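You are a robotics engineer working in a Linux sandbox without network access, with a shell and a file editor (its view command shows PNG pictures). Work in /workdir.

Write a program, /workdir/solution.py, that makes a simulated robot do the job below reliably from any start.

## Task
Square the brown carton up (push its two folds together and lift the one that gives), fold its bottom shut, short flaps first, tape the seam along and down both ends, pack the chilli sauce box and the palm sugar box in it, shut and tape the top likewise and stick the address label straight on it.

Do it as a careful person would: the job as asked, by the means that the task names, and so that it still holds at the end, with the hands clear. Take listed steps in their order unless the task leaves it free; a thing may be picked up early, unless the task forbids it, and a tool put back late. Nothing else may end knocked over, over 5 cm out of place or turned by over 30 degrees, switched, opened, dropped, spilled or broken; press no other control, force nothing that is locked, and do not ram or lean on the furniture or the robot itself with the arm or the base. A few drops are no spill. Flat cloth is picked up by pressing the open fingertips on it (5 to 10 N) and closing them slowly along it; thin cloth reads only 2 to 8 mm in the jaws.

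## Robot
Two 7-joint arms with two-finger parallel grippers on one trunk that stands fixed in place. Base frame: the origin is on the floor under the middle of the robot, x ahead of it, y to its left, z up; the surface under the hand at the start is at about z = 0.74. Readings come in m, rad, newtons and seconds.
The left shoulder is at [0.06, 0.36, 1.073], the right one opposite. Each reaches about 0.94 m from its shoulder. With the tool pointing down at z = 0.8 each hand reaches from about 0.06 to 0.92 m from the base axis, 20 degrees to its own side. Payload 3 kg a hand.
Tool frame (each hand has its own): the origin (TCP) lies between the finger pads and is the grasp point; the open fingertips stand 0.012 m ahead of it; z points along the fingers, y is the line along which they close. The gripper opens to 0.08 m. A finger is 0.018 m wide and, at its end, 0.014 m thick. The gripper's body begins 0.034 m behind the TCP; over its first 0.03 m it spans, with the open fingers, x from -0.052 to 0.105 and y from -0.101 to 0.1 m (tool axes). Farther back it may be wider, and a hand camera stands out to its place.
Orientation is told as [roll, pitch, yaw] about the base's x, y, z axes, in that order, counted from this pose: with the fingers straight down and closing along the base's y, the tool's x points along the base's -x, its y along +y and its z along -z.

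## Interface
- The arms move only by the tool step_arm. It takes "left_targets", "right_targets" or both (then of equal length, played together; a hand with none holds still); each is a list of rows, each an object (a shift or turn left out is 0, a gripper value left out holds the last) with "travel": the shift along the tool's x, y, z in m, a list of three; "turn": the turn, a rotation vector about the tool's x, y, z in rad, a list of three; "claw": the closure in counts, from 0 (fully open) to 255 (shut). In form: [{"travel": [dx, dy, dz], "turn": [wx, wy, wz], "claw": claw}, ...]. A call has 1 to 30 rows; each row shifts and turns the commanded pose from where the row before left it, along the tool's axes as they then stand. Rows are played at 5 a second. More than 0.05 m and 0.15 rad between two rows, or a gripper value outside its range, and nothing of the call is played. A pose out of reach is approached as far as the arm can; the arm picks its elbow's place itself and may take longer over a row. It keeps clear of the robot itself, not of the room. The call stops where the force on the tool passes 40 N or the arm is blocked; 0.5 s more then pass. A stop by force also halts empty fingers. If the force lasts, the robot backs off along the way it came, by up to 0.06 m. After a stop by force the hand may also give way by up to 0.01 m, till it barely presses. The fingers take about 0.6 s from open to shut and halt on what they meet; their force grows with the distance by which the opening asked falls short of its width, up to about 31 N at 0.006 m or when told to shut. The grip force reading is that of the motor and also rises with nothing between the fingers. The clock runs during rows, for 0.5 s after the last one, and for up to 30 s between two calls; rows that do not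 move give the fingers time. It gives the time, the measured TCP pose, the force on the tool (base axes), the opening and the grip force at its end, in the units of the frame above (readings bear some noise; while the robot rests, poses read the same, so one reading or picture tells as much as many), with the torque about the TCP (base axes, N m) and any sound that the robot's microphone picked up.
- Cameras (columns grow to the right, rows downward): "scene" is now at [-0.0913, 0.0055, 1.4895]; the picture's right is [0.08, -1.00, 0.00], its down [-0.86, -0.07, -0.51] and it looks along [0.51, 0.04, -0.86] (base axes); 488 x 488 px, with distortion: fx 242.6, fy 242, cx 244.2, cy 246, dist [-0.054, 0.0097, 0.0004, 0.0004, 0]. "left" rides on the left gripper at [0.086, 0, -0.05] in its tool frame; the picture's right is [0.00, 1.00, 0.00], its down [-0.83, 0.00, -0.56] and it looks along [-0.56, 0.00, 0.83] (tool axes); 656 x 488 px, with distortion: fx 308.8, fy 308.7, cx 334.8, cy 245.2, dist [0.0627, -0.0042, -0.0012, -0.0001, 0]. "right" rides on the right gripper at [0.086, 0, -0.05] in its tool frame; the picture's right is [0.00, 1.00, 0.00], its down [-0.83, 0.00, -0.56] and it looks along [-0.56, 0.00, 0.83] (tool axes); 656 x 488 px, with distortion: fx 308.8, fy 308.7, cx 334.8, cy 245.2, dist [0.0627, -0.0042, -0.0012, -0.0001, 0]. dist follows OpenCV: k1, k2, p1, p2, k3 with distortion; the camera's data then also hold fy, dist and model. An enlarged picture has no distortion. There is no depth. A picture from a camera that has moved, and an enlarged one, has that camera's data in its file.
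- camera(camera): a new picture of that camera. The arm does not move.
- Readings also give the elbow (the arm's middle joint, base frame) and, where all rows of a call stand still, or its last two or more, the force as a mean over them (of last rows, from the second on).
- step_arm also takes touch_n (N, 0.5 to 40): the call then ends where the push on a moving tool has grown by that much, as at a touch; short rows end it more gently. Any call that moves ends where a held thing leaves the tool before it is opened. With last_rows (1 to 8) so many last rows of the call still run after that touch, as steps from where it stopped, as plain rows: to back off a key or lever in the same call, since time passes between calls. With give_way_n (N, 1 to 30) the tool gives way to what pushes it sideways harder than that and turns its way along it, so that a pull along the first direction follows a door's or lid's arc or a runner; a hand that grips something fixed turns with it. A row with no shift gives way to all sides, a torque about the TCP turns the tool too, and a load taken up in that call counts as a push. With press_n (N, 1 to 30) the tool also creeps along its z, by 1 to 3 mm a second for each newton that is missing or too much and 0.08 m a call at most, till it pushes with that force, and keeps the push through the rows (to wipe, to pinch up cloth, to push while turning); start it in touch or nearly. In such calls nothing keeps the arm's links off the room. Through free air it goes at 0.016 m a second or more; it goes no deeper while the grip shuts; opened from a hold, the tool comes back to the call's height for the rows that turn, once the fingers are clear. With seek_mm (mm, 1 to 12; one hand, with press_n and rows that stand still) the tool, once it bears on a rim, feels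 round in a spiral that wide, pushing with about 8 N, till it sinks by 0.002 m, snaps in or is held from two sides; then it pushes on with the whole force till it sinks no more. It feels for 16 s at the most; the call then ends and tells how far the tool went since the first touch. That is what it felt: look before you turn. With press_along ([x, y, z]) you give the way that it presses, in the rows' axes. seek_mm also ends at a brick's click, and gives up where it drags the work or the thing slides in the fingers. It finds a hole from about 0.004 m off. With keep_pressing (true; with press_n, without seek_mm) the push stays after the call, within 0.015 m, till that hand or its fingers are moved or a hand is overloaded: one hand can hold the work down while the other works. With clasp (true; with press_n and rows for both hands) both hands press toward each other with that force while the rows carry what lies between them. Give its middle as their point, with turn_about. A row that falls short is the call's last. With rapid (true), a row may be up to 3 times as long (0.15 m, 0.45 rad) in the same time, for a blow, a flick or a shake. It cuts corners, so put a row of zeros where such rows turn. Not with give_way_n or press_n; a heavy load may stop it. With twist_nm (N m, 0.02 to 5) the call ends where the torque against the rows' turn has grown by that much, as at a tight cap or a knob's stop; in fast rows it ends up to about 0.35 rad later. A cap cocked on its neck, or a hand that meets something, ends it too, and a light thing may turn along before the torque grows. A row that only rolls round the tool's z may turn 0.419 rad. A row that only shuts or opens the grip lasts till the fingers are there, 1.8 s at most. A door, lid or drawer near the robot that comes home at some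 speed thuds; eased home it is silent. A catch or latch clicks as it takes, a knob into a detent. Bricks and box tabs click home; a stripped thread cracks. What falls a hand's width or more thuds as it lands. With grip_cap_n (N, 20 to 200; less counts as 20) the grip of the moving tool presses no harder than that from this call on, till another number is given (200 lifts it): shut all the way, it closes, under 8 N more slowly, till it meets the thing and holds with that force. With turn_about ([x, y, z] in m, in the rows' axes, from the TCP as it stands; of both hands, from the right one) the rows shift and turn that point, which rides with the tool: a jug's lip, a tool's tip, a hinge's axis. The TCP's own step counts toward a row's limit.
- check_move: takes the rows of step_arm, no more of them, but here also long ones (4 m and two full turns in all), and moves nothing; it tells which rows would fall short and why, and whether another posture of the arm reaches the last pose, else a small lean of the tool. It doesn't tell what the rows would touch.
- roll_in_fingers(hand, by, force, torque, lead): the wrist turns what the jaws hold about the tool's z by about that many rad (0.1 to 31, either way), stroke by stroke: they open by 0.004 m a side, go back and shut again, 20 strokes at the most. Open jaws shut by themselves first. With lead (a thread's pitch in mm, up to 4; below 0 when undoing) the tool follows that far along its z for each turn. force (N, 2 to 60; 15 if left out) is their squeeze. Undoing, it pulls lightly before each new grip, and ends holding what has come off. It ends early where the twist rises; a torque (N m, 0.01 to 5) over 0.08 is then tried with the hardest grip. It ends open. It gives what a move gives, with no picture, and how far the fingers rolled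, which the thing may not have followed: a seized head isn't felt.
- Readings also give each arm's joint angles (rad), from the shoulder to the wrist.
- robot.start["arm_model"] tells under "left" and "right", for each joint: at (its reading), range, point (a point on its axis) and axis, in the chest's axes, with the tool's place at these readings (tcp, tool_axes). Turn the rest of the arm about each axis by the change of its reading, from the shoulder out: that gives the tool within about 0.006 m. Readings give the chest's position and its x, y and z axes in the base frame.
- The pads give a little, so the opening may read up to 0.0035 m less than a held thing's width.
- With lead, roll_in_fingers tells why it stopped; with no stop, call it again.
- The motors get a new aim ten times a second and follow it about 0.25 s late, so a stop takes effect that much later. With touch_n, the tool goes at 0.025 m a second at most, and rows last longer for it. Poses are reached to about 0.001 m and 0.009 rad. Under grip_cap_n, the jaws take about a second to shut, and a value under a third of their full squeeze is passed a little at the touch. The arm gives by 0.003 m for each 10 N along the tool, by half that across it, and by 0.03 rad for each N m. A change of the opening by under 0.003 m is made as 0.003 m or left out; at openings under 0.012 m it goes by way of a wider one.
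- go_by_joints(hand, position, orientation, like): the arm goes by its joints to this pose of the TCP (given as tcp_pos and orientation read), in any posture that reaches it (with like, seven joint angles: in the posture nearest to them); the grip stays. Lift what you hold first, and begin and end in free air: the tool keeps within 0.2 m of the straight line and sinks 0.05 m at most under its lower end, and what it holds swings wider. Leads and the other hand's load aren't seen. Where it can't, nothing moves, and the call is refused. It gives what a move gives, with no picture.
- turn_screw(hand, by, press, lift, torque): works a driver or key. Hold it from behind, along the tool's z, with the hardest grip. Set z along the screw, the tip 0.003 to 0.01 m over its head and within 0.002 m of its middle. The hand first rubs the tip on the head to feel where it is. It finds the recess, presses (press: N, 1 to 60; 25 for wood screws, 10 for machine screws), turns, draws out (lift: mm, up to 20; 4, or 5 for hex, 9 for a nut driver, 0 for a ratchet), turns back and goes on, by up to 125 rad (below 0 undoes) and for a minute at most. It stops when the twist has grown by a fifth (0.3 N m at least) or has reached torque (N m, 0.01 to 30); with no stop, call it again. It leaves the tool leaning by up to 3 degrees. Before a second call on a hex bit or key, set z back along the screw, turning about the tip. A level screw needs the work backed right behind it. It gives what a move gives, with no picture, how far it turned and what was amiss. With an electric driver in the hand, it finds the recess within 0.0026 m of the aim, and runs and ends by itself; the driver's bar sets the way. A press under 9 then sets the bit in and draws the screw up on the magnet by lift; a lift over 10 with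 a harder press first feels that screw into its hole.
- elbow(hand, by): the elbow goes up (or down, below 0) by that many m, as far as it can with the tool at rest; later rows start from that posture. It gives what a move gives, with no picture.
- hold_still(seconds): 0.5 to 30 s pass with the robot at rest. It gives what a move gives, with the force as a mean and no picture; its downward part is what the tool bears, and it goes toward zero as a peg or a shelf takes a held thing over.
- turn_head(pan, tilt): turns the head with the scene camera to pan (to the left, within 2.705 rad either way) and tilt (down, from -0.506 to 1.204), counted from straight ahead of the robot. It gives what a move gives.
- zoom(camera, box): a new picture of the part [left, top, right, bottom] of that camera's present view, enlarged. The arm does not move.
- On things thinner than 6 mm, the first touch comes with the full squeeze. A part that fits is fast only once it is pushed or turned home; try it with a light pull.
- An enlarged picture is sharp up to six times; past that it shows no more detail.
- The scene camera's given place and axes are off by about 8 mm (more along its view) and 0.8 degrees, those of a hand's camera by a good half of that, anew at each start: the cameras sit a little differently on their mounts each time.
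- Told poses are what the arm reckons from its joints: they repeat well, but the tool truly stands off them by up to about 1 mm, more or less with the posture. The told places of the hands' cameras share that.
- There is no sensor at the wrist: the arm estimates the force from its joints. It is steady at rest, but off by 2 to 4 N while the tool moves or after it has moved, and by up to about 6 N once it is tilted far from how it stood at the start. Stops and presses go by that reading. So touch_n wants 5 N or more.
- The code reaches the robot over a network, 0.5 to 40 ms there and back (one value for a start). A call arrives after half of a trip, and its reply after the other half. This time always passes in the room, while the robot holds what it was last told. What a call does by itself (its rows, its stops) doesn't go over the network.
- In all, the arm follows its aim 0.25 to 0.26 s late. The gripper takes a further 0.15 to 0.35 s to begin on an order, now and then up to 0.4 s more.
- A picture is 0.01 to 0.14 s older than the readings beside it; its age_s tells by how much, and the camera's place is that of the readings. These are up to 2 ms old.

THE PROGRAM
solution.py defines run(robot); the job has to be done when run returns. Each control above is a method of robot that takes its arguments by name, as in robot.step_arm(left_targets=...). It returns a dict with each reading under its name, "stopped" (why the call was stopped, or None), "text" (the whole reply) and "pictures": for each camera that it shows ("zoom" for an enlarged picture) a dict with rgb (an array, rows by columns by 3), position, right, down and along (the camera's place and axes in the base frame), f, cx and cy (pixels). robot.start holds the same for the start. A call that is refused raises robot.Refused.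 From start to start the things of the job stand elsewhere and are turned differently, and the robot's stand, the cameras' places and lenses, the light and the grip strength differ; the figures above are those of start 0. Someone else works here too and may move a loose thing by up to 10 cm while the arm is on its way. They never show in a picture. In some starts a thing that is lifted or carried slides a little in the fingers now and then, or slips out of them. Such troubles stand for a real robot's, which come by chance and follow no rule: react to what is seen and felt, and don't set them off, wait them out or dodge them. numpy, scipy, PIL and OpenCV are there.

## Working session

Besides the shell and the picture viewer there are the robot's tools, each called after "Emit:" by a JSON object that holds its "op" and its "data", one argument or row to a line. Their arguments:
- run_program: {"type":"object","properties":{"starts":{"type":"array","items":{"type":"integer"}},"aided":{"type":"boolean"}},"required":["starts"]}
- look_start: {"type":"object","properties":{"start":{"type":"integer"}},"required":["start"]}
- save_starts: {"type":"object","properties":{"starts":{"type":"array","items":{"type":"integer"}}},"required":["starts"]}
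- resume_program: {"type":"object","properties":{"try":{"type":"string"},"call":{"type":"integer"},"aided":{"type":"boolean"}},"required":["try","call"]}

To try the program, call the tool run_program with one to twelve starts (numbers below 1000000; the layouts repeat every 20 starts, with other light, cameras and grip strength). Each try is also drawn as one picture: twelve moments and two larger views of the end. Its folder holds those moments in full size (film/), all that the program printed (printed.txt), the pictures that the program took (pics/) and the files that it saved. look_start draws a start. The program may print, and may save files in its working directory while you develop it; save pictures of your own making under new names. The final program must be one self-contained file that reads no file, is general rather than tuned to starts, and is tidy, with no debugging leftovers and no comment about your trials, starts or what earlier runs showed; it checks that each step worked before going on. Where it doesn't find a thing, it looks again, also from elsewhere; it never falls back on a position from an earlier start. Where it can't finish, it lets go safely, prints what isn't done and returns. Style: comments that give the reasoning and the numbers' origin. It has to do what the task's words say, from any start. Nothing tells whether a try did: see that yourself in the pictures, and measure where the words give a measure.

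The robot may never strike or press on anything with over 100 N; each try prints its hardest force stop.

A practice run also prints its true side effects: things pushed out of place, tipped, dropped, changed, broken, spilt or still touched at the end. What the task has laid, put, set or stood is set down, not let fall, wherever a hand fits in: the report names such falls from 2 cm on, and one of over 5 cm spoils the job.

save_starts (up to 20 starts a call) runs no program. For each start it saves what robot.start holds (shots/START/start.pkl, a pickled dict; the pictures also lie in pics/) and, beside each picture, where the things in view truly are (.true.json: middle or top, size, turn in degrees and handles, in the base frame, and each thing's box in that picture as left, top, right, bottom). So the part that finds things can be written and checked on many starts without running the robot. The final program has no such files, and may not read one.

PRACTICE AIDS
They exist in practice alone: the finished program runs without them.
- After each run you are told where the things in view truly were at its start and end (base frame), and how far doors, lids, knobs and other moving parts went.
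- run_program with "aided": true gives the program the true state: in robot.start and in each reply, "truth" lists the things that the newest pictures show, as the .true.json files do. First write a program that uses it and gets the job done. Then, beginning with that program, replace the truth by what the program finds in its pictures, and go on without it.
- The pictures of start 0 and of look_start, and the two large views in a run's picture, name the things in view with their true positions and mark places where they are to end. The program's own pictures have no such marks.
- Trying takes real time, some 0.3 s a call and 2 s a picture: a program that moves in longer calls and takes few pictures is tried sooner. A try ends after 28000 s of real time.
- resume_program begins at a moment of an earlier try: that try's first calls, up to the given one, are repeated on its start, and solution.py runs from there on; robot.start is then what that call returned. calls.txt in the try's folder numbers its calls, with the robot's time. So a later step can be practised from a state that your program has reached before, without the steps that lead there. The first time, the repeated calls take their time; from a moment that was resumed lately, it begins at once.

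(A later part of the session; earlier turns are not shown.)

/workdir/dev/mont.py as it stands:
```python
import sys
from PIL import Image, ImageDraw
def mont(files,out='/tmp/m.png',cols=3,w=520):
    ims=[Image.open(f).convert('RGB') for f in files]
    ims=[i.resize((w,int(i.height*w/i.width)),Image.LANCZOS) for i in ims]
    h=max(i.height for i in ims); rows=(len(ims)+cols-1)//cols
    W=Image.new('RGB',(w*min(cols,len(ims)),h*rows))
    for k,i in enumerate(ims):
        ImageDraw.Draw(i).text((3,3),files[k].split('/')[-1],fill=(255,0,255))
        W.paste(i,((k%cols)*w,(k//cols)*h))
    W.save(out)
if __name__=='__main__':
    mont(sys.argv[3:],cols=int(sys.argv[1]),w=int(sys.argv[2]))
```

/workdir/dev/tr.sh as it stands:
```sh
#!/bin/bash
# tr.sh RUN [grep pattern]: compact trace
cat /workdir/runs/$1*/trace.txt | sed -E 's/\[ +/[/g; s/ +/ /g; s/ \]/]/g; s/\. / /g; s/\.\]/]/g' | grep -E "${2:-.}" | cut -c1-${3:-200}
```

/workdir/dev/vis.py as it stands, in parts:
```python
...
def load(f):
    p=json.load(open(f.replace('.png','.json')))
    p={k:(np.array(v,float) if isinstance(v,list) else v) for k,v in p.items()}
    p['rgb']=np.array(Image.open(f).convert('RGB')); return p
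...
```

```bash
cd /workdir/dev; cat core.py
```

```text
"""Set up a flat carton, pack two boxes in it, tape it shut and label it.

Every thing is found by fitting the outline of its shape to the cameras' pictures, and each step is
checked the same way, or by force, grip width or sound.  The carton is first slid to a work place that
both arms reach well.  It is squared there, stood on its top flaps while the bottom is shut and taped,
and then turned upright.  Lengths are in m, angles in degrees, forces in N.
"""
from contextlib import suppress

import cv2
import numpy as np
from scipy import ndimage, optimize
from scipy.spatial.transform import Rotation

X, Y, Z = np.eye(3)
HANDS = ("left", "right")
TABLE = 0.74
TIP = 0.012  # the fingertips stand this far ahead of the TCP
OPEN, SHUT = 0, 255


class Trouble(Exception):
    """A step did not come out as it should."""


class Blocked(Trouble):
    """A hand did not get where it was to go."""


class Short(Blocked):
    """A pose is out of the arm's reach."""


class Declined(Blocked):
    """The robot refused a call, or broke it off."""


class Slipped(Trouble):
    """The held thing left the fingers."""


# ---------------------------------------------------------------- geometry

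def sin(degrees):
    return np.sin(np.radians(degrees))


def cos(degrees):
    return np.cos(np.radians(degrees))


def unit(v):
    return np.asarray(v, float) / np.linalg.norm(v)


def rot(axis, degrees):
    return Rotation.from_rotvec(unit(axis) * np.radians(degrees)).as_matrix()


def wrap(degrees, period=360):
    return (degrees + period / 2) % period - period / 2


def at_height(p, z):
    return np.array([p[0], p[1], z])


def down(yaw=0):
    """Fingers straight down; at yaw 0 they close along y and the camera is on the robot's side."""
    return rot(Z, yaw) @ np.diag([-1.0, 1.0, -1.0])


def leaning(outward, lean):
    """Wrist leant `lean` degrees toward the level direction `outward`, camera on that side."""
    z = -cos(lean) * Z - sin(lean) * outward
    x = cos(lean) * outward - sin(lean) * Z
    return np.column_stack([x, np.cross(z, x), z])


def claw(opening):
    return int(round(255 * max(1 - opening / 0.08, 0)))


def raised(pose, by, *closure):
    return (pose[0] + by * Z, pose[1], *closure)


class Place:
    """A spot on the table with a heading: local x and y are shifted and turned, z stays the height."""
    SLACK = np.array([0.001, 0.001, 0.3])  # changes of about the same weight in a fit

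    def __init__(self, x, y, yaw=0.0):
        self.origin = np.array([x, y, 0.0])
        self.yaw = yaw
        self.axes = rot(Z, yaw)

    def __call__(self, *p):
        return self.origin + self.axes @ np.ravel(p)

    def points(self, local):
        return self.origin + local @ self.axes.T

    def local(self, p):
        return (np.asarray(p) - self.origin) @ self.axes

    def way(self, poses):
        return [(self(p), self.axes @ R, *rest) for p, R, *rest in poses]

    def toward(self, other, share):
        spot = self.origin + share * (other.origin - self.origin)
        return Place(*spot[:2], self.yaw + share * (other.yaw - self.yaw))

    def changed(self, x, y, yaw):
        return Place(self.origin[0] + x, self.origin[1] + y, self.yaw + yaw)

    def moved(self, x, y):
        return Place(*self(x, y, 0)[:2], self.yaw)

    def turned(self, degrees):
        return self.changed(0, 0, degrees)

    def near(self, other, distance, degrees):
        return np.linalg.norm(self.origin - other.origin) < distance and abs(wrap(self.yaw - other.yaw)) < degrees


# ---------------------------------------------------------------- motion
SHOULDER = {"left": np.array([0.06, 0.36, 0]), "right": np.array([0.06, -0.36, 0])}
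REST = {"left": (np.array([0.42, 0.33, 1.11]), down()), "right": (np.array([0.45, -0.52, 1.14]), down())}
ELBOW_UP = (0, -0.1, 0, 2.4, 0, 0.85, 0)


class Arms:
    """Turns poses in the base frame into the relative rows of step_arm."""

    def __init__(self, robot):
        self.robot = robot
        self.reading = robot.start
        self.aim = {hand: self.pose(hand) for hand in HANDS}

    def pose(self, hand):
        turn = Rotation.from_euler("xyz", self.reading[hand + "_orientation"]).as_matrix()
        return np.array(self.reading[hand + "_tcp_pos"]), turn @ down()

    def force(self, hand):
        return np.array(self.reading[hand + "_contact_force"])

    def width(self, hand):
        return self.reading[hand + "_width"]

    def holds(self, hand):
        return self.reading[hand + "_finger_force"] > 10 and self.width(hand) > 0.01

    def heard(self, sound):
        return any(sound in line for line in self.reading["text"].splitlines() if line.startswith("heard"))

    def move(self, left=None, right=None, step=0.045, turn=0.14, **options):
        """Go through the poses (position, axes[, claw]) in straight lines, both hands in step.

        `step` (m) and `turn` (rad) are the longest row, at 5 rows a second.  Returns True where
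        an asked-for touch ended the move; any other stop, or falling short, raises Trouble.
        """
        ways = {hand: way if isinstance(way, list) else [way]
                for hand, way in zip(HANDS, (left, right)) if way is not None}
        rows = {hand: [] for hand in ways}
        poses = {hand: [self.aim[hand]] for hand in ways}
        for goals in zip(*ways.values()):
            legs = []
            for hand, goal in zip(ways, goals):
                p, R = poses[hand][-1]
                legs.append((hand, p, R, goal[0] - p, Rotation.from_matrix(R.T @ goal[1]).as_rotvec(), goal[2:]))
            count = max(max(np.linalg.norm(leg[3]) / step, np.linalg.norm(leg[4]) / turn) for leg in legs)
            count = max(1, int(np.ceil(count - 1e-6)))
            for hand, p, R, shift, spin, closure in legs:
                for i in range(1, count + 1):
                    row = {"travel": (poses[hand][-1][1].T @ shift / count).tolist(), "turn": (spin / count).tolist()}
                    if closure and i == 1:
                        row["claw"] = int(closure[0])
                    rows[hand].append(row)
                    poses[hand].append((p + shift * i / count, R @ Rotation.from_rotvec(spin * i / count).as_matrix()))
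        total = len(next(iter(rows.values())))
        for first in range(0, total, 30):
            for hand in ways:
                self.aim[hand] = poses[hand][min(first + 30, total)]
            if self.order(self.robot.step_arm, ways, **{hand + "_targets": rows[hand][first:first + 30] for hand in ways}, **options):
                return True
        return False

    def bend(self, step, **ways):
        """Go slowly from pose to pose, since creases resist a quick bend; one that stops the arms is tried again at half the speed."""
        for goals in zip(*ways.values()):
            try:
                self.move(**dict(zip(ways, goals)), step=step)
            except Blocked:
                self.move(**dict(zip(ways, goals)), step=step / 2)

    def order(self, control, moved, **arguments):
        """Make a call that moves these hands.  Where it ends early, the next rows go on from where they are."""
        try:
            self.reading = control(**arguments)
        except self.robot.Refused as refusal:
            self.reading = self.robot.hold_still(seconds=0.5)
            self.aim.update({hand: self.pose(hand) for hand in moved})
            raise Declined(str(refusal))
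        stopped = self.reading["stopped"]
        short = [line for hand in moved for line in self.reading["text"].splitlines()
                 if line.startswith(hand + " hand out of reach") and self.off_aim(hand, 0.003)]
        if stopped or short:
            self.aim.update({hand: self.pose(hand) for hand in (HANDS if stopped else moved)})
        if stopped and "left the tool" in stopped:
            raise Slipped(stopped)
        if stopped and "touch_n" not in arguments:
            raise Blocked(stopped)
        if short:
            raise Short(" ".join(short))
        return bool(stopped)

    def swing(self, hand, pose, like):
        """Go by the joints, into the posture nearest to `like`, so that what follows starts well within their range.

        Where the robot finds no way, the posture is taken up earlier, and the rest of the way is straight.
        """
        turn = Rotation.from_matrix(pose[1] @ down().T).as_euler("xyz").tolist()
        for early in (0, 0.3, 0.6, 1):
            p = pose[0] + early * (self.aim[hand][0] - pose[0])
            with suppress(Declined):
                self.order(self.robot.go_by_joints, [hand], hand=hand, position=p.tolist(), orientation=turn, like=list(like))
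                self.aim[hand] = self.pose(hand)
                break
        if early:
            self.go(hand, pose[:2])

    def off_aim(self, hand, distance):
        (p, R), (aim_p, aim_R) = self.pose(hand), self.aim[hand]
        return np.linalg.norm(p - aim_p) > distance or Rotation.from_matrix(R.T @ aim_R).magnitude() > 10 * distance

    def go(self, hand, way, **options):
        return self.move(**{hand: way}, **options)

    def shifted(self, hand, by, *closure):
        p, R = self.aim[hand]
        return (p + by, R, *closure)

    def shift(self, hand, by, **options):
        return self.go(hand, self.shifted(hand, by), **options)

    def grip(self, hand, closure):
        self.order(self.robot.step_arm, [hand], **{hand + "_targets": [{"claw": int(closure)}]})
        return self.width(hand)

    def release(self, hand):
        """Lower what the hand still holds till it stands, and open the fingers."""
        if self.holds(hand):
            p, R = self.aim[hand]
            with suppress(Blocked, Slipped):
                self.go(hand, (at_height(p, TABLE + 0.025), R), step=0.004, touch_n=6)
        self.grip(hand, OPEN)

    def withdraw(self, *hands):
        """Up over everything on the table, then out of the head's view.

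        The way up is straight, unless the arm is too stretched for that.  Only the second half of the
        way back goes by the joints, since the hand may then sink by 5 cm and swing wide.
        """
        for hand in hands or HANDS:
            (p, R), rest = self.aim[hand], REST[hand][0]
            if np.linalg.norm(p - rest) > 0.005:
                for slant in (0, 0.2):
                    with suppress(Short):
                        self.go(hand, [(at_height(p + slant * (rest - p), max(p[2], 1.05)), R), (at_height((p + rest) / 2, 1.12), R)])
                    if self.aim[hand][0][2] > 1.04:
                        break
                self.swing(hand, REST[hand], ELBOW_UP)
```

```bash
cd /workdir; ls runs/124_start802/pics | grep -E "^1[12]"; rm -f /tmp/m.png; python3 dev/mont.py 3 500 runs/124_start802/pics/118_zoom.png runs/124_start802/pics/120_zoom.png runs/124_start802/pics/122_zoom.png runs/124_start816/pics/109_zoom.png runs/124_start816/pics/111_zoom.png runs/124_start816/pics/113_zoom.png; ./dev/tr.sh 124_start802 | sed -n 140,170p
```

```text
119_scene.json
119_scene.png
120_zoom.json
120_zoom.png
121_scene.json
121_scene.png
122_zoom.json
122_zoom.png
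123_zoom.json
123_zoom.png
124_zoom.json
124_zoom.png
125_zoom.json
125_zoom.png
126_zoom.json
126_zoom.png
128_zoom.json
128_zoom.png
108 zoom find guesses:717 scene
109 zoom find guesses:717 scene
# find gun (0.6554, -0.5938, 95.3 deg) err 0.8 -4.5 0.3 0.56
110 156 step approach look_down:694 r[0.538 -0.593 1.03] F[1 1 0] w0.0797 q[-0.3 -0 -0.1 2.2 -0 1 -0.4] 
111 camera approach look_down:695 right
# approach gun (0.6577, -0.5918, 93.5 deg) err 2.6 -6.9 -1.5 0.54
112 162 step right_gun move_gun:1210 r[0.645 -0.653 0.814] F[0 -0 -1] w0.0516 q[-0.4 0.7 -0.1 1.8 0.1 0.7 -2.1] 
113 165 step right_gun move_gun:1212 r[0.645 -0.653 0.769] F[-0 0 1] w0.0516 q[-0.4 0.8 -0.1 1.8 0.1 0.6 -2.2] 
114 166 step right_gun move_gun:1212 r[0.645 -0.653 0.769] F[-0 1 0] w0.0219 q[-0.4 0.8 -0.1 1.8 0.1 0.6 -2.2] 
115 172 step right_gun move_gun:1218 r[0.72 -0.464 0.78] F[-1 0 -4] w0.0219 q[0.3 0.9 -0.5 1.7 0.6 0.7 0.3] 
116 173 step right_gun move_gun:1219 r[0.72 -0.464 0.769] F[0 -1 -3] w0.0219 q[0.3 0.9 -0.5 1.7 0.6 0.7 0.3] 
117 176 step right_gun tilt_gun:1830 r[0.653 -0.531 0.846] F[2 -1 -5] w0.0219 q[-0.6 0.7 0 2 1.7 1.3 -1.1] 
118 zoom tilt_gun snap:1828 scene
# snap 118 {'name': 'red tape gun', 'centre': [0.693, -0.571, 0.828], 'size': [0.307, 0.125, 0.058], 'yaw': -48.0, 'tilt': 100, 'foot_top_z': [0.76, 0.896], 'handles': [[0.632, -0.5, 0.844]]}
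119 178 step right_gun tilt_gun:1832 r[0.654 -0.531 0.846] F[1 -1 -0] w0.0799 q[-0.6 0.7 0 2 1.7 1.3 -1.1] 
120 zoom tilt_gun snap:1828 scene
# snap 120 {'name': 'red tape gun', 'centre': [0.684, -0.572, 0.802], 'size': [0.307, 0.125, 0.058], 'yaw': -48.0, 'tilt': 90, 'foot_top_z': [0.74, 0.865], 'handles': [[0.621, -0.503, 0.819]]}
121 180 step right_gun tilt_gun:1833 r[0.612 -0.572 0.856] F[3 -1 -3] w0.0799 q[-0.7 0.6 -0 2 1.6 1.4 -1.1] 
122 zoom tilt_gun snap:1828 scene
# snap 122 {'name': 'red tape gun', 'centre': [0.653, -0.588, 0.807], 'size': [0.307, 0.125, 0.058], 'yaw': -17.0, 'tilt': 90, 'foot_top_z': [0.73, 0.884], 'handles': [[0.566, -0.561, 0.833]]}
123 180 step tidy_gun:1627 r[0.612 -0.572 0.856] F[3 -1 -2] w0.0799 q[-0.7 0.6 -0 2 1.6 1.4 -1.1] 
124 183 step tidy_gun withdraw:269 r[0.532 -0.545 1.118] F[2 -1 -7] w0.0799 q[-0.7 -0.1 -0.1 2.4 1.4 1.4 -0.7] 
125 185 go_b tidy_gun withdraw:272 r[0.45 -0.52 1.14] F[1 -2 -0] w0.0799 q[-0.3 -0.4 -0.1 2.3 -0 1.2 -0.4] heard: thud, thud, thud
126 camera tidy_gun find:1807 scene
127 zoom find guesses:711 scene
128 camera guesses pictures:703 scene
129 zoom find guesses:717 scene
130 zoom find guesses:717 scene
131 zoom find guesses:717 scene
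132 zoom find guesses:717 scene
133 zoom find guesses:717 sceneTraceback (most recent call last):
  File "/workdir/dev/mont.py", line 13, in <module>
    mont(sys.argv[3:],cols=int(sys.argv[1]),w=int(sys.argv[2]))
    ~~~~^^^^^^^^^^^^^^^^^^^^^^^^^^^^^^^^^^^^^^^^^^^^^^^^^^^^^^^
  File "/workdir/dev/mont.py", line 4, in mont
    ims=[Image.open(f).convert('RGB') for f in files]
         ~~~~~~~~~~^^^
    fp = builtins.open(filename, "rb")
FileNotFoundError: [Errno 2] No such file or directory: 'runs/124_start802/pics/118_zoom.png'
```

View /tmp/m.png

```text
The path /tmp/m.png does not exist. Please provide a valid path.
```

```bash
cd /workdir; ls runs/124_start802/pics | tr '\n' ' '; echo; ls runs/124_start816/pics | tr '\n' ' '; ls runs/124_start802 runs/124_start802/film
```

```text
000_left.json 000_left.png 000_right.json 000_right.png 000_scene.json 000_scene.png 007_scene.json 007_scene.png 008_scene.json 008_scene.png 009_zoom.json 009_zoom.png 010_zoom.json 010_zoom.png 012_left.json 012_left.png 015_left.json 015_left.png 020_right.json 020_right.png 022_right.json 022_right.png 026_scene.json 026_scene.png 027_zoom.json 027_zoom.png 028_scene.json 028_scene.png 029_zoom.json 029_zoom.png 030_scene.json 030_scene.png 031_zoom.json 031_zoom.png 032_scene.json 032_scene.png 033_zoom.json 033_zoom.png 034_scene.json 034_scene.png 035_zoom.json 035_zoom.png 036_zoom.json 036_zoom.png 039_left.json 039_left.png 043_left.json 043_left.png 051_zoom.json 051_zoom.png 052_zoom.json 052_zoom.png 053_zoom.json 053_zoom.png 054_zoom.json 054_zoom.png 055_zoom.json 055_zoom.png 058_left.json 058_left.png 065_zoom.json 065_zoom.png 066_scene.json 066_scene.png 067_zoom.json 067_zoom.png 069_left.json 069_left.png 074_left.json 074_left.png 082_zoom.json 082_zoom.png 083_zoom.json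 083_zoom.png 084_zoom.json 084_zoom.png 085_zoom.json 085_zoom.png 086_zoom.json 086_zoom.png 099_zoom.json 099_zoom.png 100_zoom.json 100_zoom.png 101_zoom.json 101_zoom.png 102_zoom.json 102_zoom.png 103_zoom.json 103_zoom.png 104_scene.json 104_scene.png 105_zoom.json 105_zoom.png 108_right.json 108_right.png 119_scene.json 119_scene.png 120_zoom.json 120_zoom.png 121_scene.json 121_scene.png 122_zoom.json 122_zoom.png 123_zoom.json 123_zoom.png 124_zoom.json 124_zoom.png 125_zoom.json 125_zoom.png 126_zoom.json 126_zoom.png 128_zoom.json 128_zoom.png 130_right.json 130_right.png 139_zoom.json 139_zoom.png 141_zoom.json 141_zoom.png 143_zoom.json 143_zoom.png 148_scene.json 148_scene.png 149_zoom.json 149_zoom.png 150_scene.json 150_scene.png 151_zoom.json 151_zoom.png 152_zoom.json 152_zoom.png 153_zoom.json 153_zoom.png 154_zoom.json 154_zoom.png 155_zoom.json 155_zoom.png 156_zoom.json 156_zoom.png 157_zoom.json 157_zoom.png 158_zoom.json 158_zoom.png 159_zoom.json 159_zoom.png 160_zoom.json 160_zoom.png 161_zoom.json 161_zoom.png 163_zoom.json 163_zoom.png 164_zoom.json 164_zoom.png 165_zoom.json 165_zoom.png 166_zoom.json 166_zoom.png 167_zoom.json 167_zoom.png 168_zoom.json 168_zoom.png 169_zoom.json 169_zoom.png 170_zoom.json 170_zoom.png 171_zoom.json 171_zoom.png 173_right.json 173_right.png 176_right.json 176_right.png 179_zoom.json 179_zoom.png 
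000_left.json 000_left.png 000_right.json 000_right.png 000_scene.json 000_scene.png 007_scene.json 007_scene.png 008_scene.json 008_scene.png 009_zoom.json 009_zoom.png 010_zoom.json 010_zoom.png 012_left.json 012_left.png 015_left.json 015_left.png 020_right.json 020_right.png 022_right.json 022_right.png 026_scene.json 026_scene.png 027_zoom.json 027_zoom.png 028_scene.json 028_scene.png 029_zoom.json 029_zoom.png 030_scene.json 030_scene.png 031_zoom.json 031_zoom.png 032_scene.json 032_scene.png 033_zoom.json 033_zoom.png 034_scene.json 034_scene.png 035_zoom.json 035_zoom.png 036_zoom.json 036_zoom.png 038_left.json 038_left.png 046_zoom.json 046_zoom.png 048_left.json 048_left.png 053_left.json 053_left.png 060_zoom.json 060_zoom.png 061_zoom.json 061_zoom.png 062_zoom.json 062_zoom.png 063_zoom.json 063_zoom.png 065_zoom.json 065_zoom.png 067_left.json 067_left.png 072_left.json 072_left.png 080_zoom.json 080_zoom.png 081_zoom.json 081_zoom.png 082_zoom.json 082_zoom.png 083_zoom.json 083_zoom.png 084_zoom.json 084_zoom.png 097_zoom.json 097_zoom.png 098_zoom.json 098_zoom.png 099_zoom.json 099_zoom.png 100_zoom.json 100_zoom.png 102_zoom.json 102_zoom.png 103_scene.json 103_scene.png 104_zoom.json 104_zoom.png 107_right.json 107_right.png 118_scene.json 118_scene.png 119_zoom.json 119_zoom.png 121_right.json 121_right.png 130_zoom.json 130_zoom.png 132_zoom.json 132_zoom.png 135_zoom.json 135_zoom.png 139_scene.json 139_scene.png 140_zoom.json 140_zoom.png 141_scene.json 141_scene.png 142_zoom.json 142_zoom.png 144_right.json 144_right.png 155_scene.json 155_scene.png 156_zoom.json 156_zoom.png 157_scene.json 157_scene.png 158_zoom.json 158_zoom.png 161_right.json 161_right.png 171_scene.json 171_scene.png 172_zoom.json 172_zoom.png 173_scene.json 173_scene.png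 174_zoom.json 174_zoom.png 176_right.json 176_right.png 187_scene.json 187_scene.png 188_zoom.json 188_zoom.png 189_scene.json 189_scene.png 190_zoom.json 190_zoom.png 193_right.json 193_right.png 203_scene.json 203_scene.png 204_zoom.json 204_zoom.png 205_scene.json 205_scene.png 206_zoom.json 206_zoom.png 207_zoom.json 207_zoom.png 208_zoom.json 208_zoom.png 210_right.json 210_right.png 224_scene.json 224_scene.png 225_zoom.json 225_zoom.png 226_scene.json 226_scene.png 227_zoom.json 227_zoom.png 229_right.json 229_right.png 239_scene.json 239_scene.png 240_zoom.json 240_zoom.png 241_scene.json 241_scene.png 242_zoom.json 242_zoom.png 245_right.json 245_right.png 254_scene.json 254_scene.png 255_zoom.json 255_zoom.png 257_right.json 257_right.png 265_zoom.json 265_zoom.png 267_zoom.json 267_zoom.png 269_zoom.json 269_zoom.png 273_scene.json 273_scene.png 274_zoom.json 274_zoom.png 275_scene.json 275_scene.png 276_zoom.json 276_zoom.png 278_right.json 278_right.png 288_scene.json 288_scene.png 289_zoom.json 289_zoom.png 290_scene.json 290_scene.png 291_zoom.json 291_zoom.png 294_right.json 294_right.png 304_scene.json 304_scene.png 305_zoom.json 305_zoom.png 306_scene.json 306_scene.png 307_zoom.json 307_zoom.png 308_zoom.json 308_zoom.png 309_zoom.json 309_zoom.png 311_right.json 311_right.png 324_scene.json 324_scene.png 325_zoom.json 325_zoom.png 326_scene.json 326_scene.png 327_zoom.json 327_zoom.png 329_right.json 329_right.png 338_scene.json 338_scene.png 339_zoom.json 339_zoom.png 340_scene.json 340_scene.png 341_zoom.json 341_zoom.png 344_right.json 344_right.png 352_scene.json 352_scene.png 353_zoom.json 353_zoom.png 354_scene.json 354_scene.png 355_zoom.json 355_zoom.png 356_zoom.json 356_zoom.png 357_zoom.json 357_zoom.png 359_right.json 359_right.png 372_scene.json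 372_scene.png 373_zoom.json 373_zoom.png 374_scene.json 374_scene.png 375_zoom.json 375_zoom.png 377_right.json 377_right.png 386_scene.json 386_scene.png 387_zoom.json 387_zoom.png 388_scene.json 388_scene.png 389_zoom.json 389_zoom.png 392_right.json 392_right.png 400_scene.json 400_scene.png 401_zoom.json 401_zoom.png 402_scene.json 402_scene.png 403_zoom.json 403_zoom.png 404_zoom.json 404_zoom.png 405_zoom.json 405_zoom.png 407_right.json 407_right.png 420_scene.json 420_scene.png 421_zoom.json 421_zoom.png 422_scene.json 422_scene.png 423_zoom.json 423_zoom.png 425_right.json 425_right.png 434_scene.json 434_scene.png 435_zoom.json 435_zoom.png 436_scene.json 436_scene.png 437_zoom.json 437_zoom.png 440_right.json 440_right.png 448_scene.json 448_scene.png 449_zoom.json 449_zoom.png 450_scene.json 450_scene.png 451_zoom.json 451_zoom.png 453_right.json 453_right.png 462_scene.json 462_scene.png 463_zoom.json 463_zoom.png 464_scene.json 464_scene.png 465_zoom.json 465_zoom.png runs/124_start802:
calls.txt
film
film.png
pics
printed.txt
solution.py
state1.pkl
trace.txt
truth.pkl

runs/124_start802/film:
00_0s.png
01_8s.png
02_28s.png
03_33s.png
04_54s.png
05_73s.png
06_100s.png
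07_118s.png
08_142s.png
09_162s.png
10_185s.png
11_220s.png
```

```bash
cd /workdir; rm -f /tmp/m.png; python3 dev/mont.py 3 500 runs/124_start802/pics/{139,141,143}_zoom.png runs/124_start816/pics/{130,132,135}_zoom.png; cat runs/124_start816/printed.txt | cut -c1-250 | head -20
```

```text
SPY 116 tidy_gun withdraw:272 ['heard: thud']
9 OVER(0.67,-0.64,114) (0.48,-0.57,68) (0.66,-0.63,27)
10 ?(0.8031, -0.5051, 128.1 deg) (0.66,-0.63,27)
12 ON_ROLL(0.67,-0.62,104) (0.60,-0.65,-33) (0.65,-0.64,27)
SPY 237 tidy_gun withdraw:272 ['heard: thud']
8 OVER(0.67,-0.69,113) (0.46,-0.56,72) (0.66,-0.64,27)
SPY 264  tidy_gun:1627 ['heard: thud']
13 ON_ROLL(0.67,-0.69,99) (0.59,-0.66,-32) (0.66,-0.63,27)
7 ON_ROLL(0.63,-0.73,107) (0.59,-0.65,-29) (0.66,-0.63,27)
11 ON_ROLL(0.67,-0.53,95) (0.60,-0.65,-37) (0.66,-0.64,27)
6 ?(0.6502, -0.7172, 96.5 deg) (0.66,-0.63,27)
done t=725 calls 425 real 776
```

View /tmp/m.png

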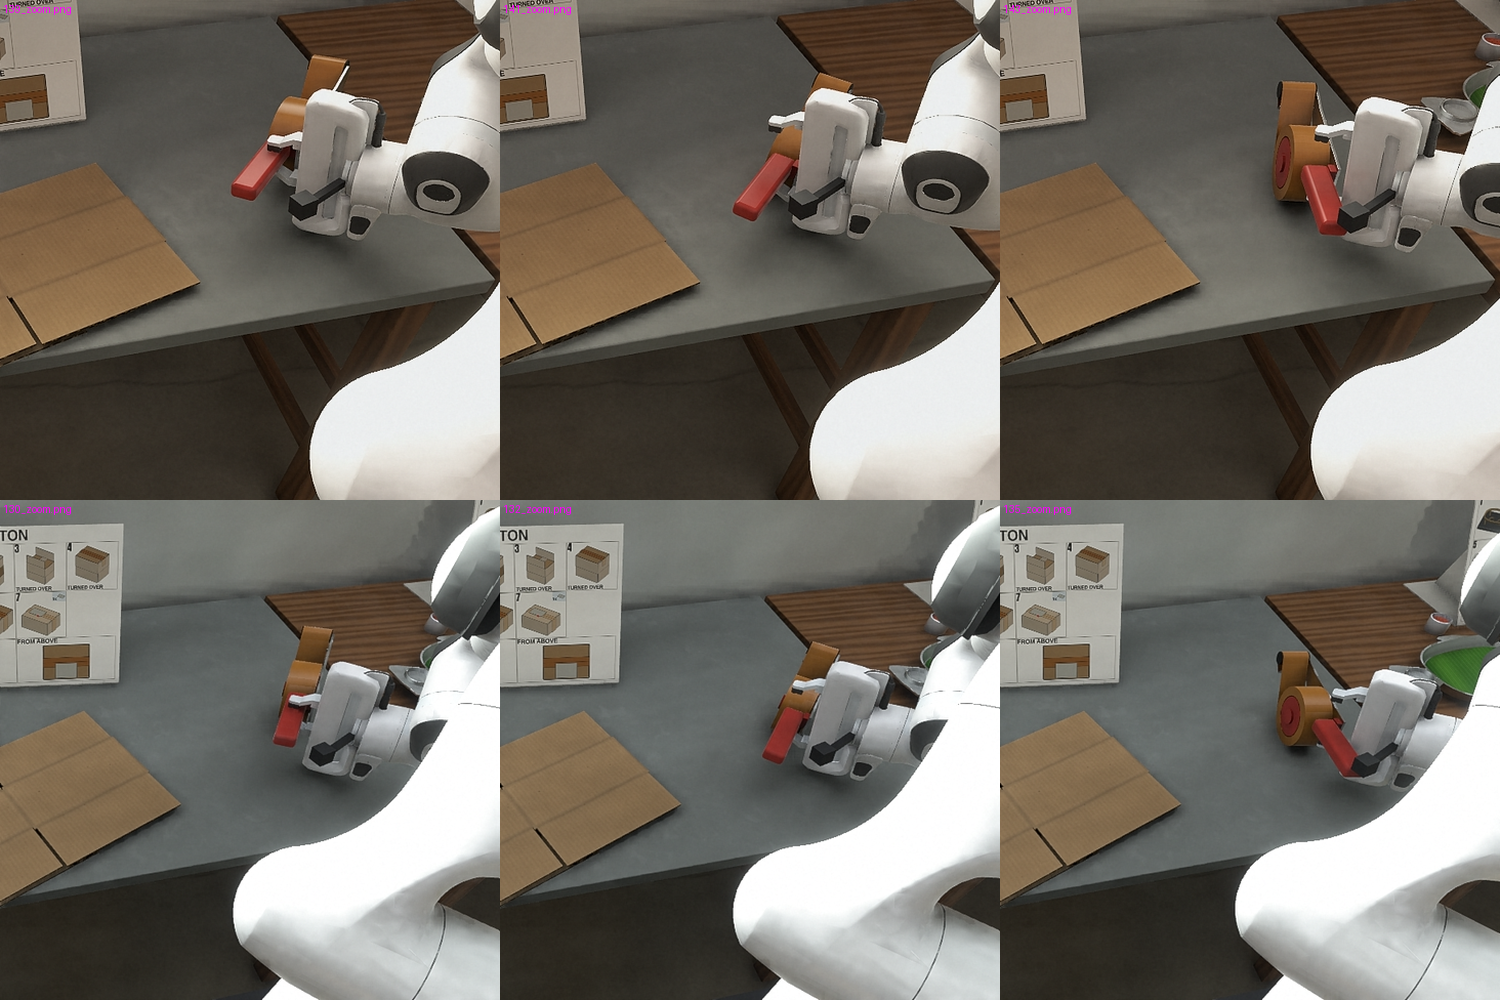

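```bash
cd /workdir; for s in 804 800 802; do echo == $s; cut -c1-260 runs/124_start$s/printed.txt | head -20; done; grep -E "gunpic|find gun" runs/124_start804/trace.txt | cut -c1-200 | head -30; python3 - <<'E'
import pickle,numpy as np
L=pickle.load(open('/workdir/dev/layouts.pkl','rb')); print(type(L), len(L))
x=L[0] if not isinstance(L,dict) else next(iter(L.values())); print(str(x)[:600])
E
```

```text
== 804
SPY 115 tidy_gun withdraw:272 ['heard: thud']
9 OVER(0.63,-0.65,94) (0.47,-0.53,69) (0.63,-0.57,9)
SPY 160 right_gun move_gun:1210 stopped in row 8 (right hand): the force on the tool passed its limit at 40 N (the readings are from after the stop) (hand on the other arm); the commanded pose is now the measured one ['stops so far: 1, the hardest at 40 N']
SPY 162 tidy_gun withdraw:269 stopped in row 3 (right hand): the force on the tool passed its limit at 40 N (the readings are from after the stop) (hand on the other arm); the commanded pose is now the measured one ['stops so far: 2, the hardest at 40 N']
10 ?ON_ROLL(0.6902, 0.2684, 171.2 deg) ?ON_ROLL(0.6901, 0.2683, 171.3 deg)
TROUBLE call 162 stopped in row 3 (right hand): the force on the tool passed its limit at 40 N (the readings are from after the stop) (hand on the other arm); the commanded pose is now the measured one [('extra', 1822), ('tidy_gun', 1628), ('withdraw', 269), (
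SPY 168  withdraw:269 stopped in row 2 (right hand): the force on the tool passed its limit at 40 N (the readings are from after the stop) (hand on the other arm); the commanded pose is now the measured one ['stops so far: 3, the hardest at 40 N']
== 800
SPY 107 tidy_gun withdraw:272 ['heard: thud']
9 OVER(0.64,-0.66,124) ON_ROLL(0.45,-0.51,89)WRONG GUN_ON_ROLL (0.4426, -0.5427, 89.7 deg) (0.54,-0.52,-33) (0.59,-0.51,15)
SPY 183 right_gun move_gun:1210 stopped in row 9 (right hand): the force on the tool passed its limit at 40 N (the readings are from after the stop); the commanded pose is now the measured one ['stops so far: 1, the hardest at 40 N']
SPY 191 right_gun move_gun:1210 stopped in row 9 (right hand): the force on the tool passed its limit at 40 N (the readings are from after the stop); the commanded pose is now the measured one ['stops so far: 2, the hardest at 40 N']
SPY 199 right_gun move_gun:1210 stopped in row 9 (right hand): the force on the tool passed its limit at 40 N (the readings are from after the stop); the commanded pose is now the measured one ['stops so far: 3, the hardest at 40 N']
10 ?(0.8055, -0.4436, -184.0 deg) ?(0.8050, -0.4427, -182.6 deg) ?(0.8050, -0.4428, -182.6 deg) ?(0.8049, -0.4427, -182.6 deg) ?(0.8030, -0.4416, -183.1 deg) ?(0.8031, -0.4420, -183.1 deg) ?(0.8051, -0.4428, -182.4 deg) (0.59,-0.52,80)
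TROUBLE call 254 the gun does not come back to its place [('extra', 1822), ('tidy_gun', 1633)]
== 802
SPY 125 tidy_gun withdraw:272 ['heard: thud, thud, thud']
9 OVER(0.65,-0.59,95)
TROUBLE call 154 the tape gun is not to be seen [('extra', 1822), ('tidy_gun', 1629), ('find', 1809), ('w', 1753), ('find', 725)]
# find gun (0.6279, -0.5711, 9.2 deg) err 3.8 -0.8 -0.8 0.80
# find gun (0.6280, -0.5711, 9.1 deg) err 3.9 -0.8 -0.9 0.81
# find gun (0.6281, -0.5711, 9.1 deg) err 4.0 -0.8 -0.9 0.48
# find gun (0.6281, -0.5711, 9.1 deg) err 4.0 -0.8 -0.9 0.43
# gunpic 91 GUN_OVER 0.63 -0.645 94.0 {'name': 'red tape gun', 'centre': [0.63, -0.645, 0.767], 'size': [0.307, 0.125, 0.058], 'yaw': 94.0, 'tilt': 176, 'foot_top_z': [0.727, 0.808], 'handles': [[0.62
# find gun (0.6334, -0.6432, 94.4 deg) err 1.6 -3.5 0.4 0.56
# gunpic 116 GUN 0.467 -0.529 69.0 {'name': 'red tape gun', 'centre': [0.467, -0.529, 0.769], 'size': [0.307, 0.125, 0.058], 'yaw': 69.0, 'tilt': 0, 'foot_top_z': [0.74, 0.798], 'handles': [[0.449, -0
# find gun (0.4689, -0.5285, 70.3 deg) err 1.2 -1.6 1.3 0.41
# gunpic 130 GUN 0.628 -0.572 9.0 {'name': 'red tape gun', 'centre': [0.628, -0.572, 0.769], 'size': [0.307, 0.125, 0.058], 'yaw': 9.0, 'tilt': 0, 'foot_top_z': [0.74, 0.798], 'handles': [[0.538, -0.6
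# find gun (0.6317, -0.5726, 8.2 deg) err 3.6 -1.1 -0.8 0.46
# find gun (0.6902, 0.2684, 171.2 deg) 0.50
# find gun (0.6901, 0.2683, 171.3 deg) 0.52
<class 'dict'> 20
{'flat': (0.43, -0.037, 22.0), 'chilli': (0.462, 0.191, 8.0), 'sugar': (0.472, 0.337, -175.0), 'label': (0.646, 0.199, -26.0), 'gun': (0.589, -0.509, 16.0), 'edge': (0.3, 0.48), 'leaflet': (0.78, -0.174, -3.0)}
```

```bash
cd /workdir; ./dev/tr.sh 124_start800 "gunpic|move_gun|tilt_gun|find gun|approach gun" 210 | tail -48
```

```text
122 172 step right_gun tilt_gun:1833 r[0.567 -0.57 0.858] F[0 -0 0] w0.0802 q[-0.2 0.6 -0.4 2 1.1 1.4 -1] 
# gunpic 126 GUN 0.544 -0.521 -33.0 {'name': 'red tape gun', 'centre': [0.544, -0.521, 0.769], 'size': [0.307, 0.125, 0.058], 'yaw': -33.0, 'tilt': 0, 'foot_top_z': [0.74, 0.798], 'handles': [[0.457, -0.485, 0.
# find gun (0.5448, -0.5228, -33.3 deg) err 1.7 -1.1 -0.3 0.39
# approach gun (0.5459, -0.5219, -32.4 deg) err 2.1 0.3 0.6 0.84
132 186 step right_gun move_gun:1210 r[0.49 -0.506 0.82] F[-1 -1 1] w0.0521 q[-0.4 0.2 0 2.5 -0 0.3 0.2] 
133 188 step right_gun move_gun:1212 r[0.491 -0.507 0.774] F[0 -0 -1] w0.0521 q[-0.4 0.4 0 2.5 -0 0.2 0.3] 
134 190 step right_gun move_gun:1212 r[0.491 -0.507 0.774] F[0 -1 -1] w0.0220 q[-0.4 0.4 0 2.5 -0 0.2 0.3] 
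135 193 step right_gun move_gun:1218 r[0.541 -0.542 0.785] F[-1 -0 -4] w0.0220 q[-0.6 0.5 0.2 2.3 -0.2 0.4 -0.5] 
136 194 step right_gun move_gun:1219 r[0.541 -0.542 0.775] F[0 1 -3] w0.0220 q[-0.6 0.5 0.2 2.3 -0.2 0.3 -0.5] 
# gunpic 140 GUN 0.589 -0.511 15.0 {'name': 'red tape gun', 'centre': [0.589, -0.511, 0.769], 'size': [0.307, 0.125, 0.058], 'yaw': 15.0, 'tilt': 0, 'foot_top_z': [0.74, 0.798], 'handles': [[0.503, -0.552, 0.76
# find gun (0.5890, -0.5129, 13.9 deg) err -0.4 -1.8 -1.1 0.81
# approach gun (0.5850, -0.5120, 15.4 deg) err -4.2 0.0 0.4 0.82
# find gun (0.8055, -0.4436, -184.0 deg) 0.25
# approach gun (0.8053, -0.4425, -181.5 deg) err -0.5 2.5 1.5 0.35
183 253 step right_gun move_gun:1210 r[0.859 -0.428 0.889] F[-1 -0 1] w0.0521 q[-0.1 0.9 0 1.1 -0 0.9 -0] stopped in row 9 (right hand): the force on the tool passed its limit at 40 N (the readings are from aft
# find gun (0.8050, -0.4427, -182.6 deg) 0.44
# approach gun (0.8051, -0.4420, -181.5 deg) err -0.2 2.0 1.5 0.23
191 269 step right_gun move_gun:1210 r[0.859 -0.425 0.841] F[-1 0 1] w0.0521 q[-0.1 1 0 1.1 -0 0.8 -0.1] stopped in row 9 (right hand): the force on the tool passed its limit at 40 N (the readings are from afte
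# find gun (0.8050, -0.4428, -182.6 deg) 0.45
# approach gun (0.8049, -0.4421, -181.6 deg) err -0.1 2.1 1.4 0.26
199 287 step right_gun move_gun:1210 r[0.857 -0.428 0.827] F[0 -1 0] w0.0521 q[-0.1 1 0.1 1.1 -0.1 0.8 -0] stopped in row 9 (right hand): the force on the tool passed its limit at 40 N (the readings are from af
# find gun (0.8049, -0.4427, -182.6 deg) 0.45
# approach gun (0.8044, -0.4422, -181.7 deg) err 0.5 2.2 1.3 0.26
207 304 step right_gun move_gun:1210 r[0.858 -0.427 0.818] F[-0 -0 -1] w0.0521 q[-0.1 1.1 0.1 1.1 -0.1 0.8 -0] 
208 306 step right_gun move_gun:1212 r[0.858 -0.428 0.808] F[-0 -0 -1] w0.0521 q[-0.1 1.1 0.1 1.1 -0.1 0.8 -0] stopped in row 4 (right hand): the force on the tool changed by as much as was asked; the commanded
# find gun (0.8030, -0.4416, -183.1 deg) 0.47
# approach gun (0.8059, -0.4417, -181.6 deg) err -1.0 1.6 1.4 0.22
216 322 step right_gun move_gun:1210 r[0.86 -0.426 0.819] F[-0 -0 -0] w0.0521 q[-0.1 1.1 0.1 1.1 -0.1 0.8 -0] 
217 323 step right_gun move_gun:1212 r[0.861 -0.426 0.805] F[-1 -1 -1] w0.0521 q[-0.1 1.1 0.1 1.1 -0.1 0.8 -0] stopped in row 5 (right hand): the force on the tool changed by as much as was asked; the commanded
# find gun (0.8031, -0.4420, -183.1 deg) 0.45
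# approach gun (0.8040, -0.4414, -181.8 deg) err 0.9 1.4 1.2 0.25
225 340 step right_gun move_gun:1210 r[0.856 -0.428 0.816] F[-1 -1 -0] w0.0521 q[-0.1 1.1 0.1 1.1 -0.1 0.8 -0] 
226 342 step right_gun move_gun:1212 r[0.857 -0.429 0.79] F[-0 0 -1] w0.0521 q[-0.1 1.1 0.1 1.1 -0.1 0.8 -0] stopped in row 8 (right hand): the force on the tool changed by as much as was asked; the commanded p
# find gun (0.8051, -0.4428, -182.4 deg) 0.44
# approach gun (0.8036, -0.4412, -181.7 deg) err 1.3 1.3 1.3 0.26
234 358 step right_gun move_gun:1210 r[0.856 -0.428 0.817] F[-1 -0 -0] w0.0521 q[-0.1 1.1 0.1 1.1 -0.1 0.8 -0] 
235 361 step right_gun move_gun:1212 r[0.856 -0.429 0.772] F[-2 -0 0] w0.0521 q[-0.1 1.1 0.1 1.1 -0.1 0.7 -0] 
236 362 step right_gun move_gun:1212 r[0.856 -0.429 0.772] F[-1 -0 0] w0.0220 q[-0.1 1.1 0.1 1.1 -0.1 0.7 -0] 
237 368 step right_gun move_gun:1218 r[0.594 -0.57 0.785] F[0 -1 -5] w0.0220 q[-0.1 0.6 -0.3 2.1 0.3 0.5 1.2] 
238 370 step right_gun move_gun:1219 r[0.594 -0.57 0.773] F[-1 -0 -6] w0.0220 q[-0.1 0.6 -0.2 2.1 0.3 0.5 1.2] 
# gunpic 242 GUN 0.586 -0.517 80.0 {'name': 'red tape gun', 'centre': [0.586, -0.517, 0.769], 'size': [0.307, 0.125, 0.058], 'yaw': 80.0, 'tilt': 0, 'foot_top_z': [0.74, 0.798], 'handles': [[0.587, -0.612, 0.76
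# find gun (0.5850, -0.5169, 80.8 deg) err -0.1 1.0 0.8 0.39
# approach gun (0.5860, -0.5168, 80.5 deg) err 0.2 0.0 0.5 0.83
250 392 step right_gun move_gun:1210 r[0.593 -0.573 0.82] F[-1 -2 1] w0.0521 q[-0.2 0.5 -0.2 2.1 0.2 0.5 -1.9] 
251 395 step right_gun move_gun:1212 r[0.593 -0.573 0.774] F[-1 -0 -0] w0.0521 q[-0.2 0.6 -0.2 2.1 0.2 0.5 -1.9] 
252 396 step right_gun move_gun:1212 r[0.593 -0.572 0.774] F[-0 -0 -1] w0.0220 q[-0.2 0.6 -0.2 2.1 0.2 0.5 -1.9] 
253 400 step right_gun move_gun:1218 r[0.54 -0.54 0.786] F[-0 -1 -4] w0.0220 q[0.1 0.5 -0.4 2.3 0.5 0.4 -0.9] 
254 402 step right_gun move_gun:1219 r[0.54 -0.54 0.776] F[1 -1 -1] w0.0220 q[0.1 0.5 -0.4 2.3 0.5 0.4 -1] 
```

```bash
cd /workdir; ls runs/124_start804/pics | grep scene.png | tail -4; python3 - <<'E'
import pickle,numpy as np
L=pickle.load(open('/workdir/dev/layouts.pkl','rb'))
for k,v in L.items(): print(k,v['gun'],v['edge'],v['leaflet'],v['flat'])
E
rm -f /tmp/m.png; python3 dev/mont.py 2 700 $(ls runs/124_start804/pics/*scene.png | tail -2)
```

```text
155_scene.png
169_scene.png
171_scene.png
180_scene.png
0 (0.589, -0.509, 16.0) (0.3, 0.48) (0.78, -0.174, -3.0) (0.43, -0.037, 22.0)
1 (0.695, -0.485, 22.0) (0.38, 0.48) (0.899, -0.094, -13.0) (0.568, -0.043, 8.0)
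2 (np.float64(0.6938528746265467), np.float64(-0.5266959641959382), np.float64(10.896259411404825)) (0.46, 0.42) None (0.577, -0.103, 2.0)
3 (np.float64(0.6537182762162846), np.float64(-0.5853778154041739), np.float64(8.80668657962102)) (0.42, 0.38) None (0.605, -0.145, 0.0)
4 (0.624, -0.571, 10.0) (0.41, 0.38) None (0.605, -0.145, 0.0)
5 (0.624, -0.521, 10.0) (0.41, 0.43) None (0.582, -0.121, 5.0)
6 (np.float64(0.7749408304690593), np.float64(-0.5593267363390234), np.float64(10.03427117785659)) (0.47, 0.39) None (0.711, -0.214, -23.0)
7 (0.648, -0.433, 4.0) (0.35, 0.49) (0.917, -0.047, 0.0) (0.541, -0.046, 1.0)
8 (0.622, -0.462, 30.0) (0.35, 0.46) (0.92, -0.209, 5.0) (0.575, -0.077, 10.0)
9 (0.574, -0.571, 10.0) (0.36, 0.38) (0.914, -0.23, 0.0) (0.555, -0.145, 0.0)
10 (np.float64(0.6032775053477827), np.float64(-0.6938320704059152), np.float64(8.880303388031091)) (0.39, 0.25) None (0.605, -0.245, 0.0)
11 (np.float64(0.6934304980533215), np.float64(-0.6719411452456518), np.float64(1.3034496789663828)) (0.41, 0.31) (0.958, -0.31, 15.0) (0.553, -0.16, 14.0)
12 (0.569, -0.564, 7.0) (0.3, 0.33) (0.862, -0.32, 5.0) (0.454, -0.207, -7.0)
13 (np.float64(0.5903912330689197), np.float64(-0.6937819025098436), np.float64(3.970918488163833)) (0.36, 0.3) None (0.564, -0.193, -9.0)
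14 (np.float64(0.5873756005830273), np.float64(-0.6501053346728212), np.float64(-16.29667955533307)) (0.35, 0.31) None (0.586, -0.182, -15.0)
15 (0.636, -0.573, 13.0) (0.39, 0.34) None (0.562, -0.206, 11.0)
16 (0.653, -0.632, 28.0) (0.36, 0.33) None (0.508, -0.203, 13.0)
17 (0.574, -0.645, -8.0) (0.35, 0.3) None (0.567, -0.235, 14.0)
18 (0.621, -0.54, 2.0) (0.31, 0.38) (0.867, -0.207, 10.0) (0.559, -0.166, -28.0)
19 (0.522, -0.624, 13.0) (0.32, 0.26) (0.83, -0.256, 13.0) (0.515, -0.264, 12.0)
```

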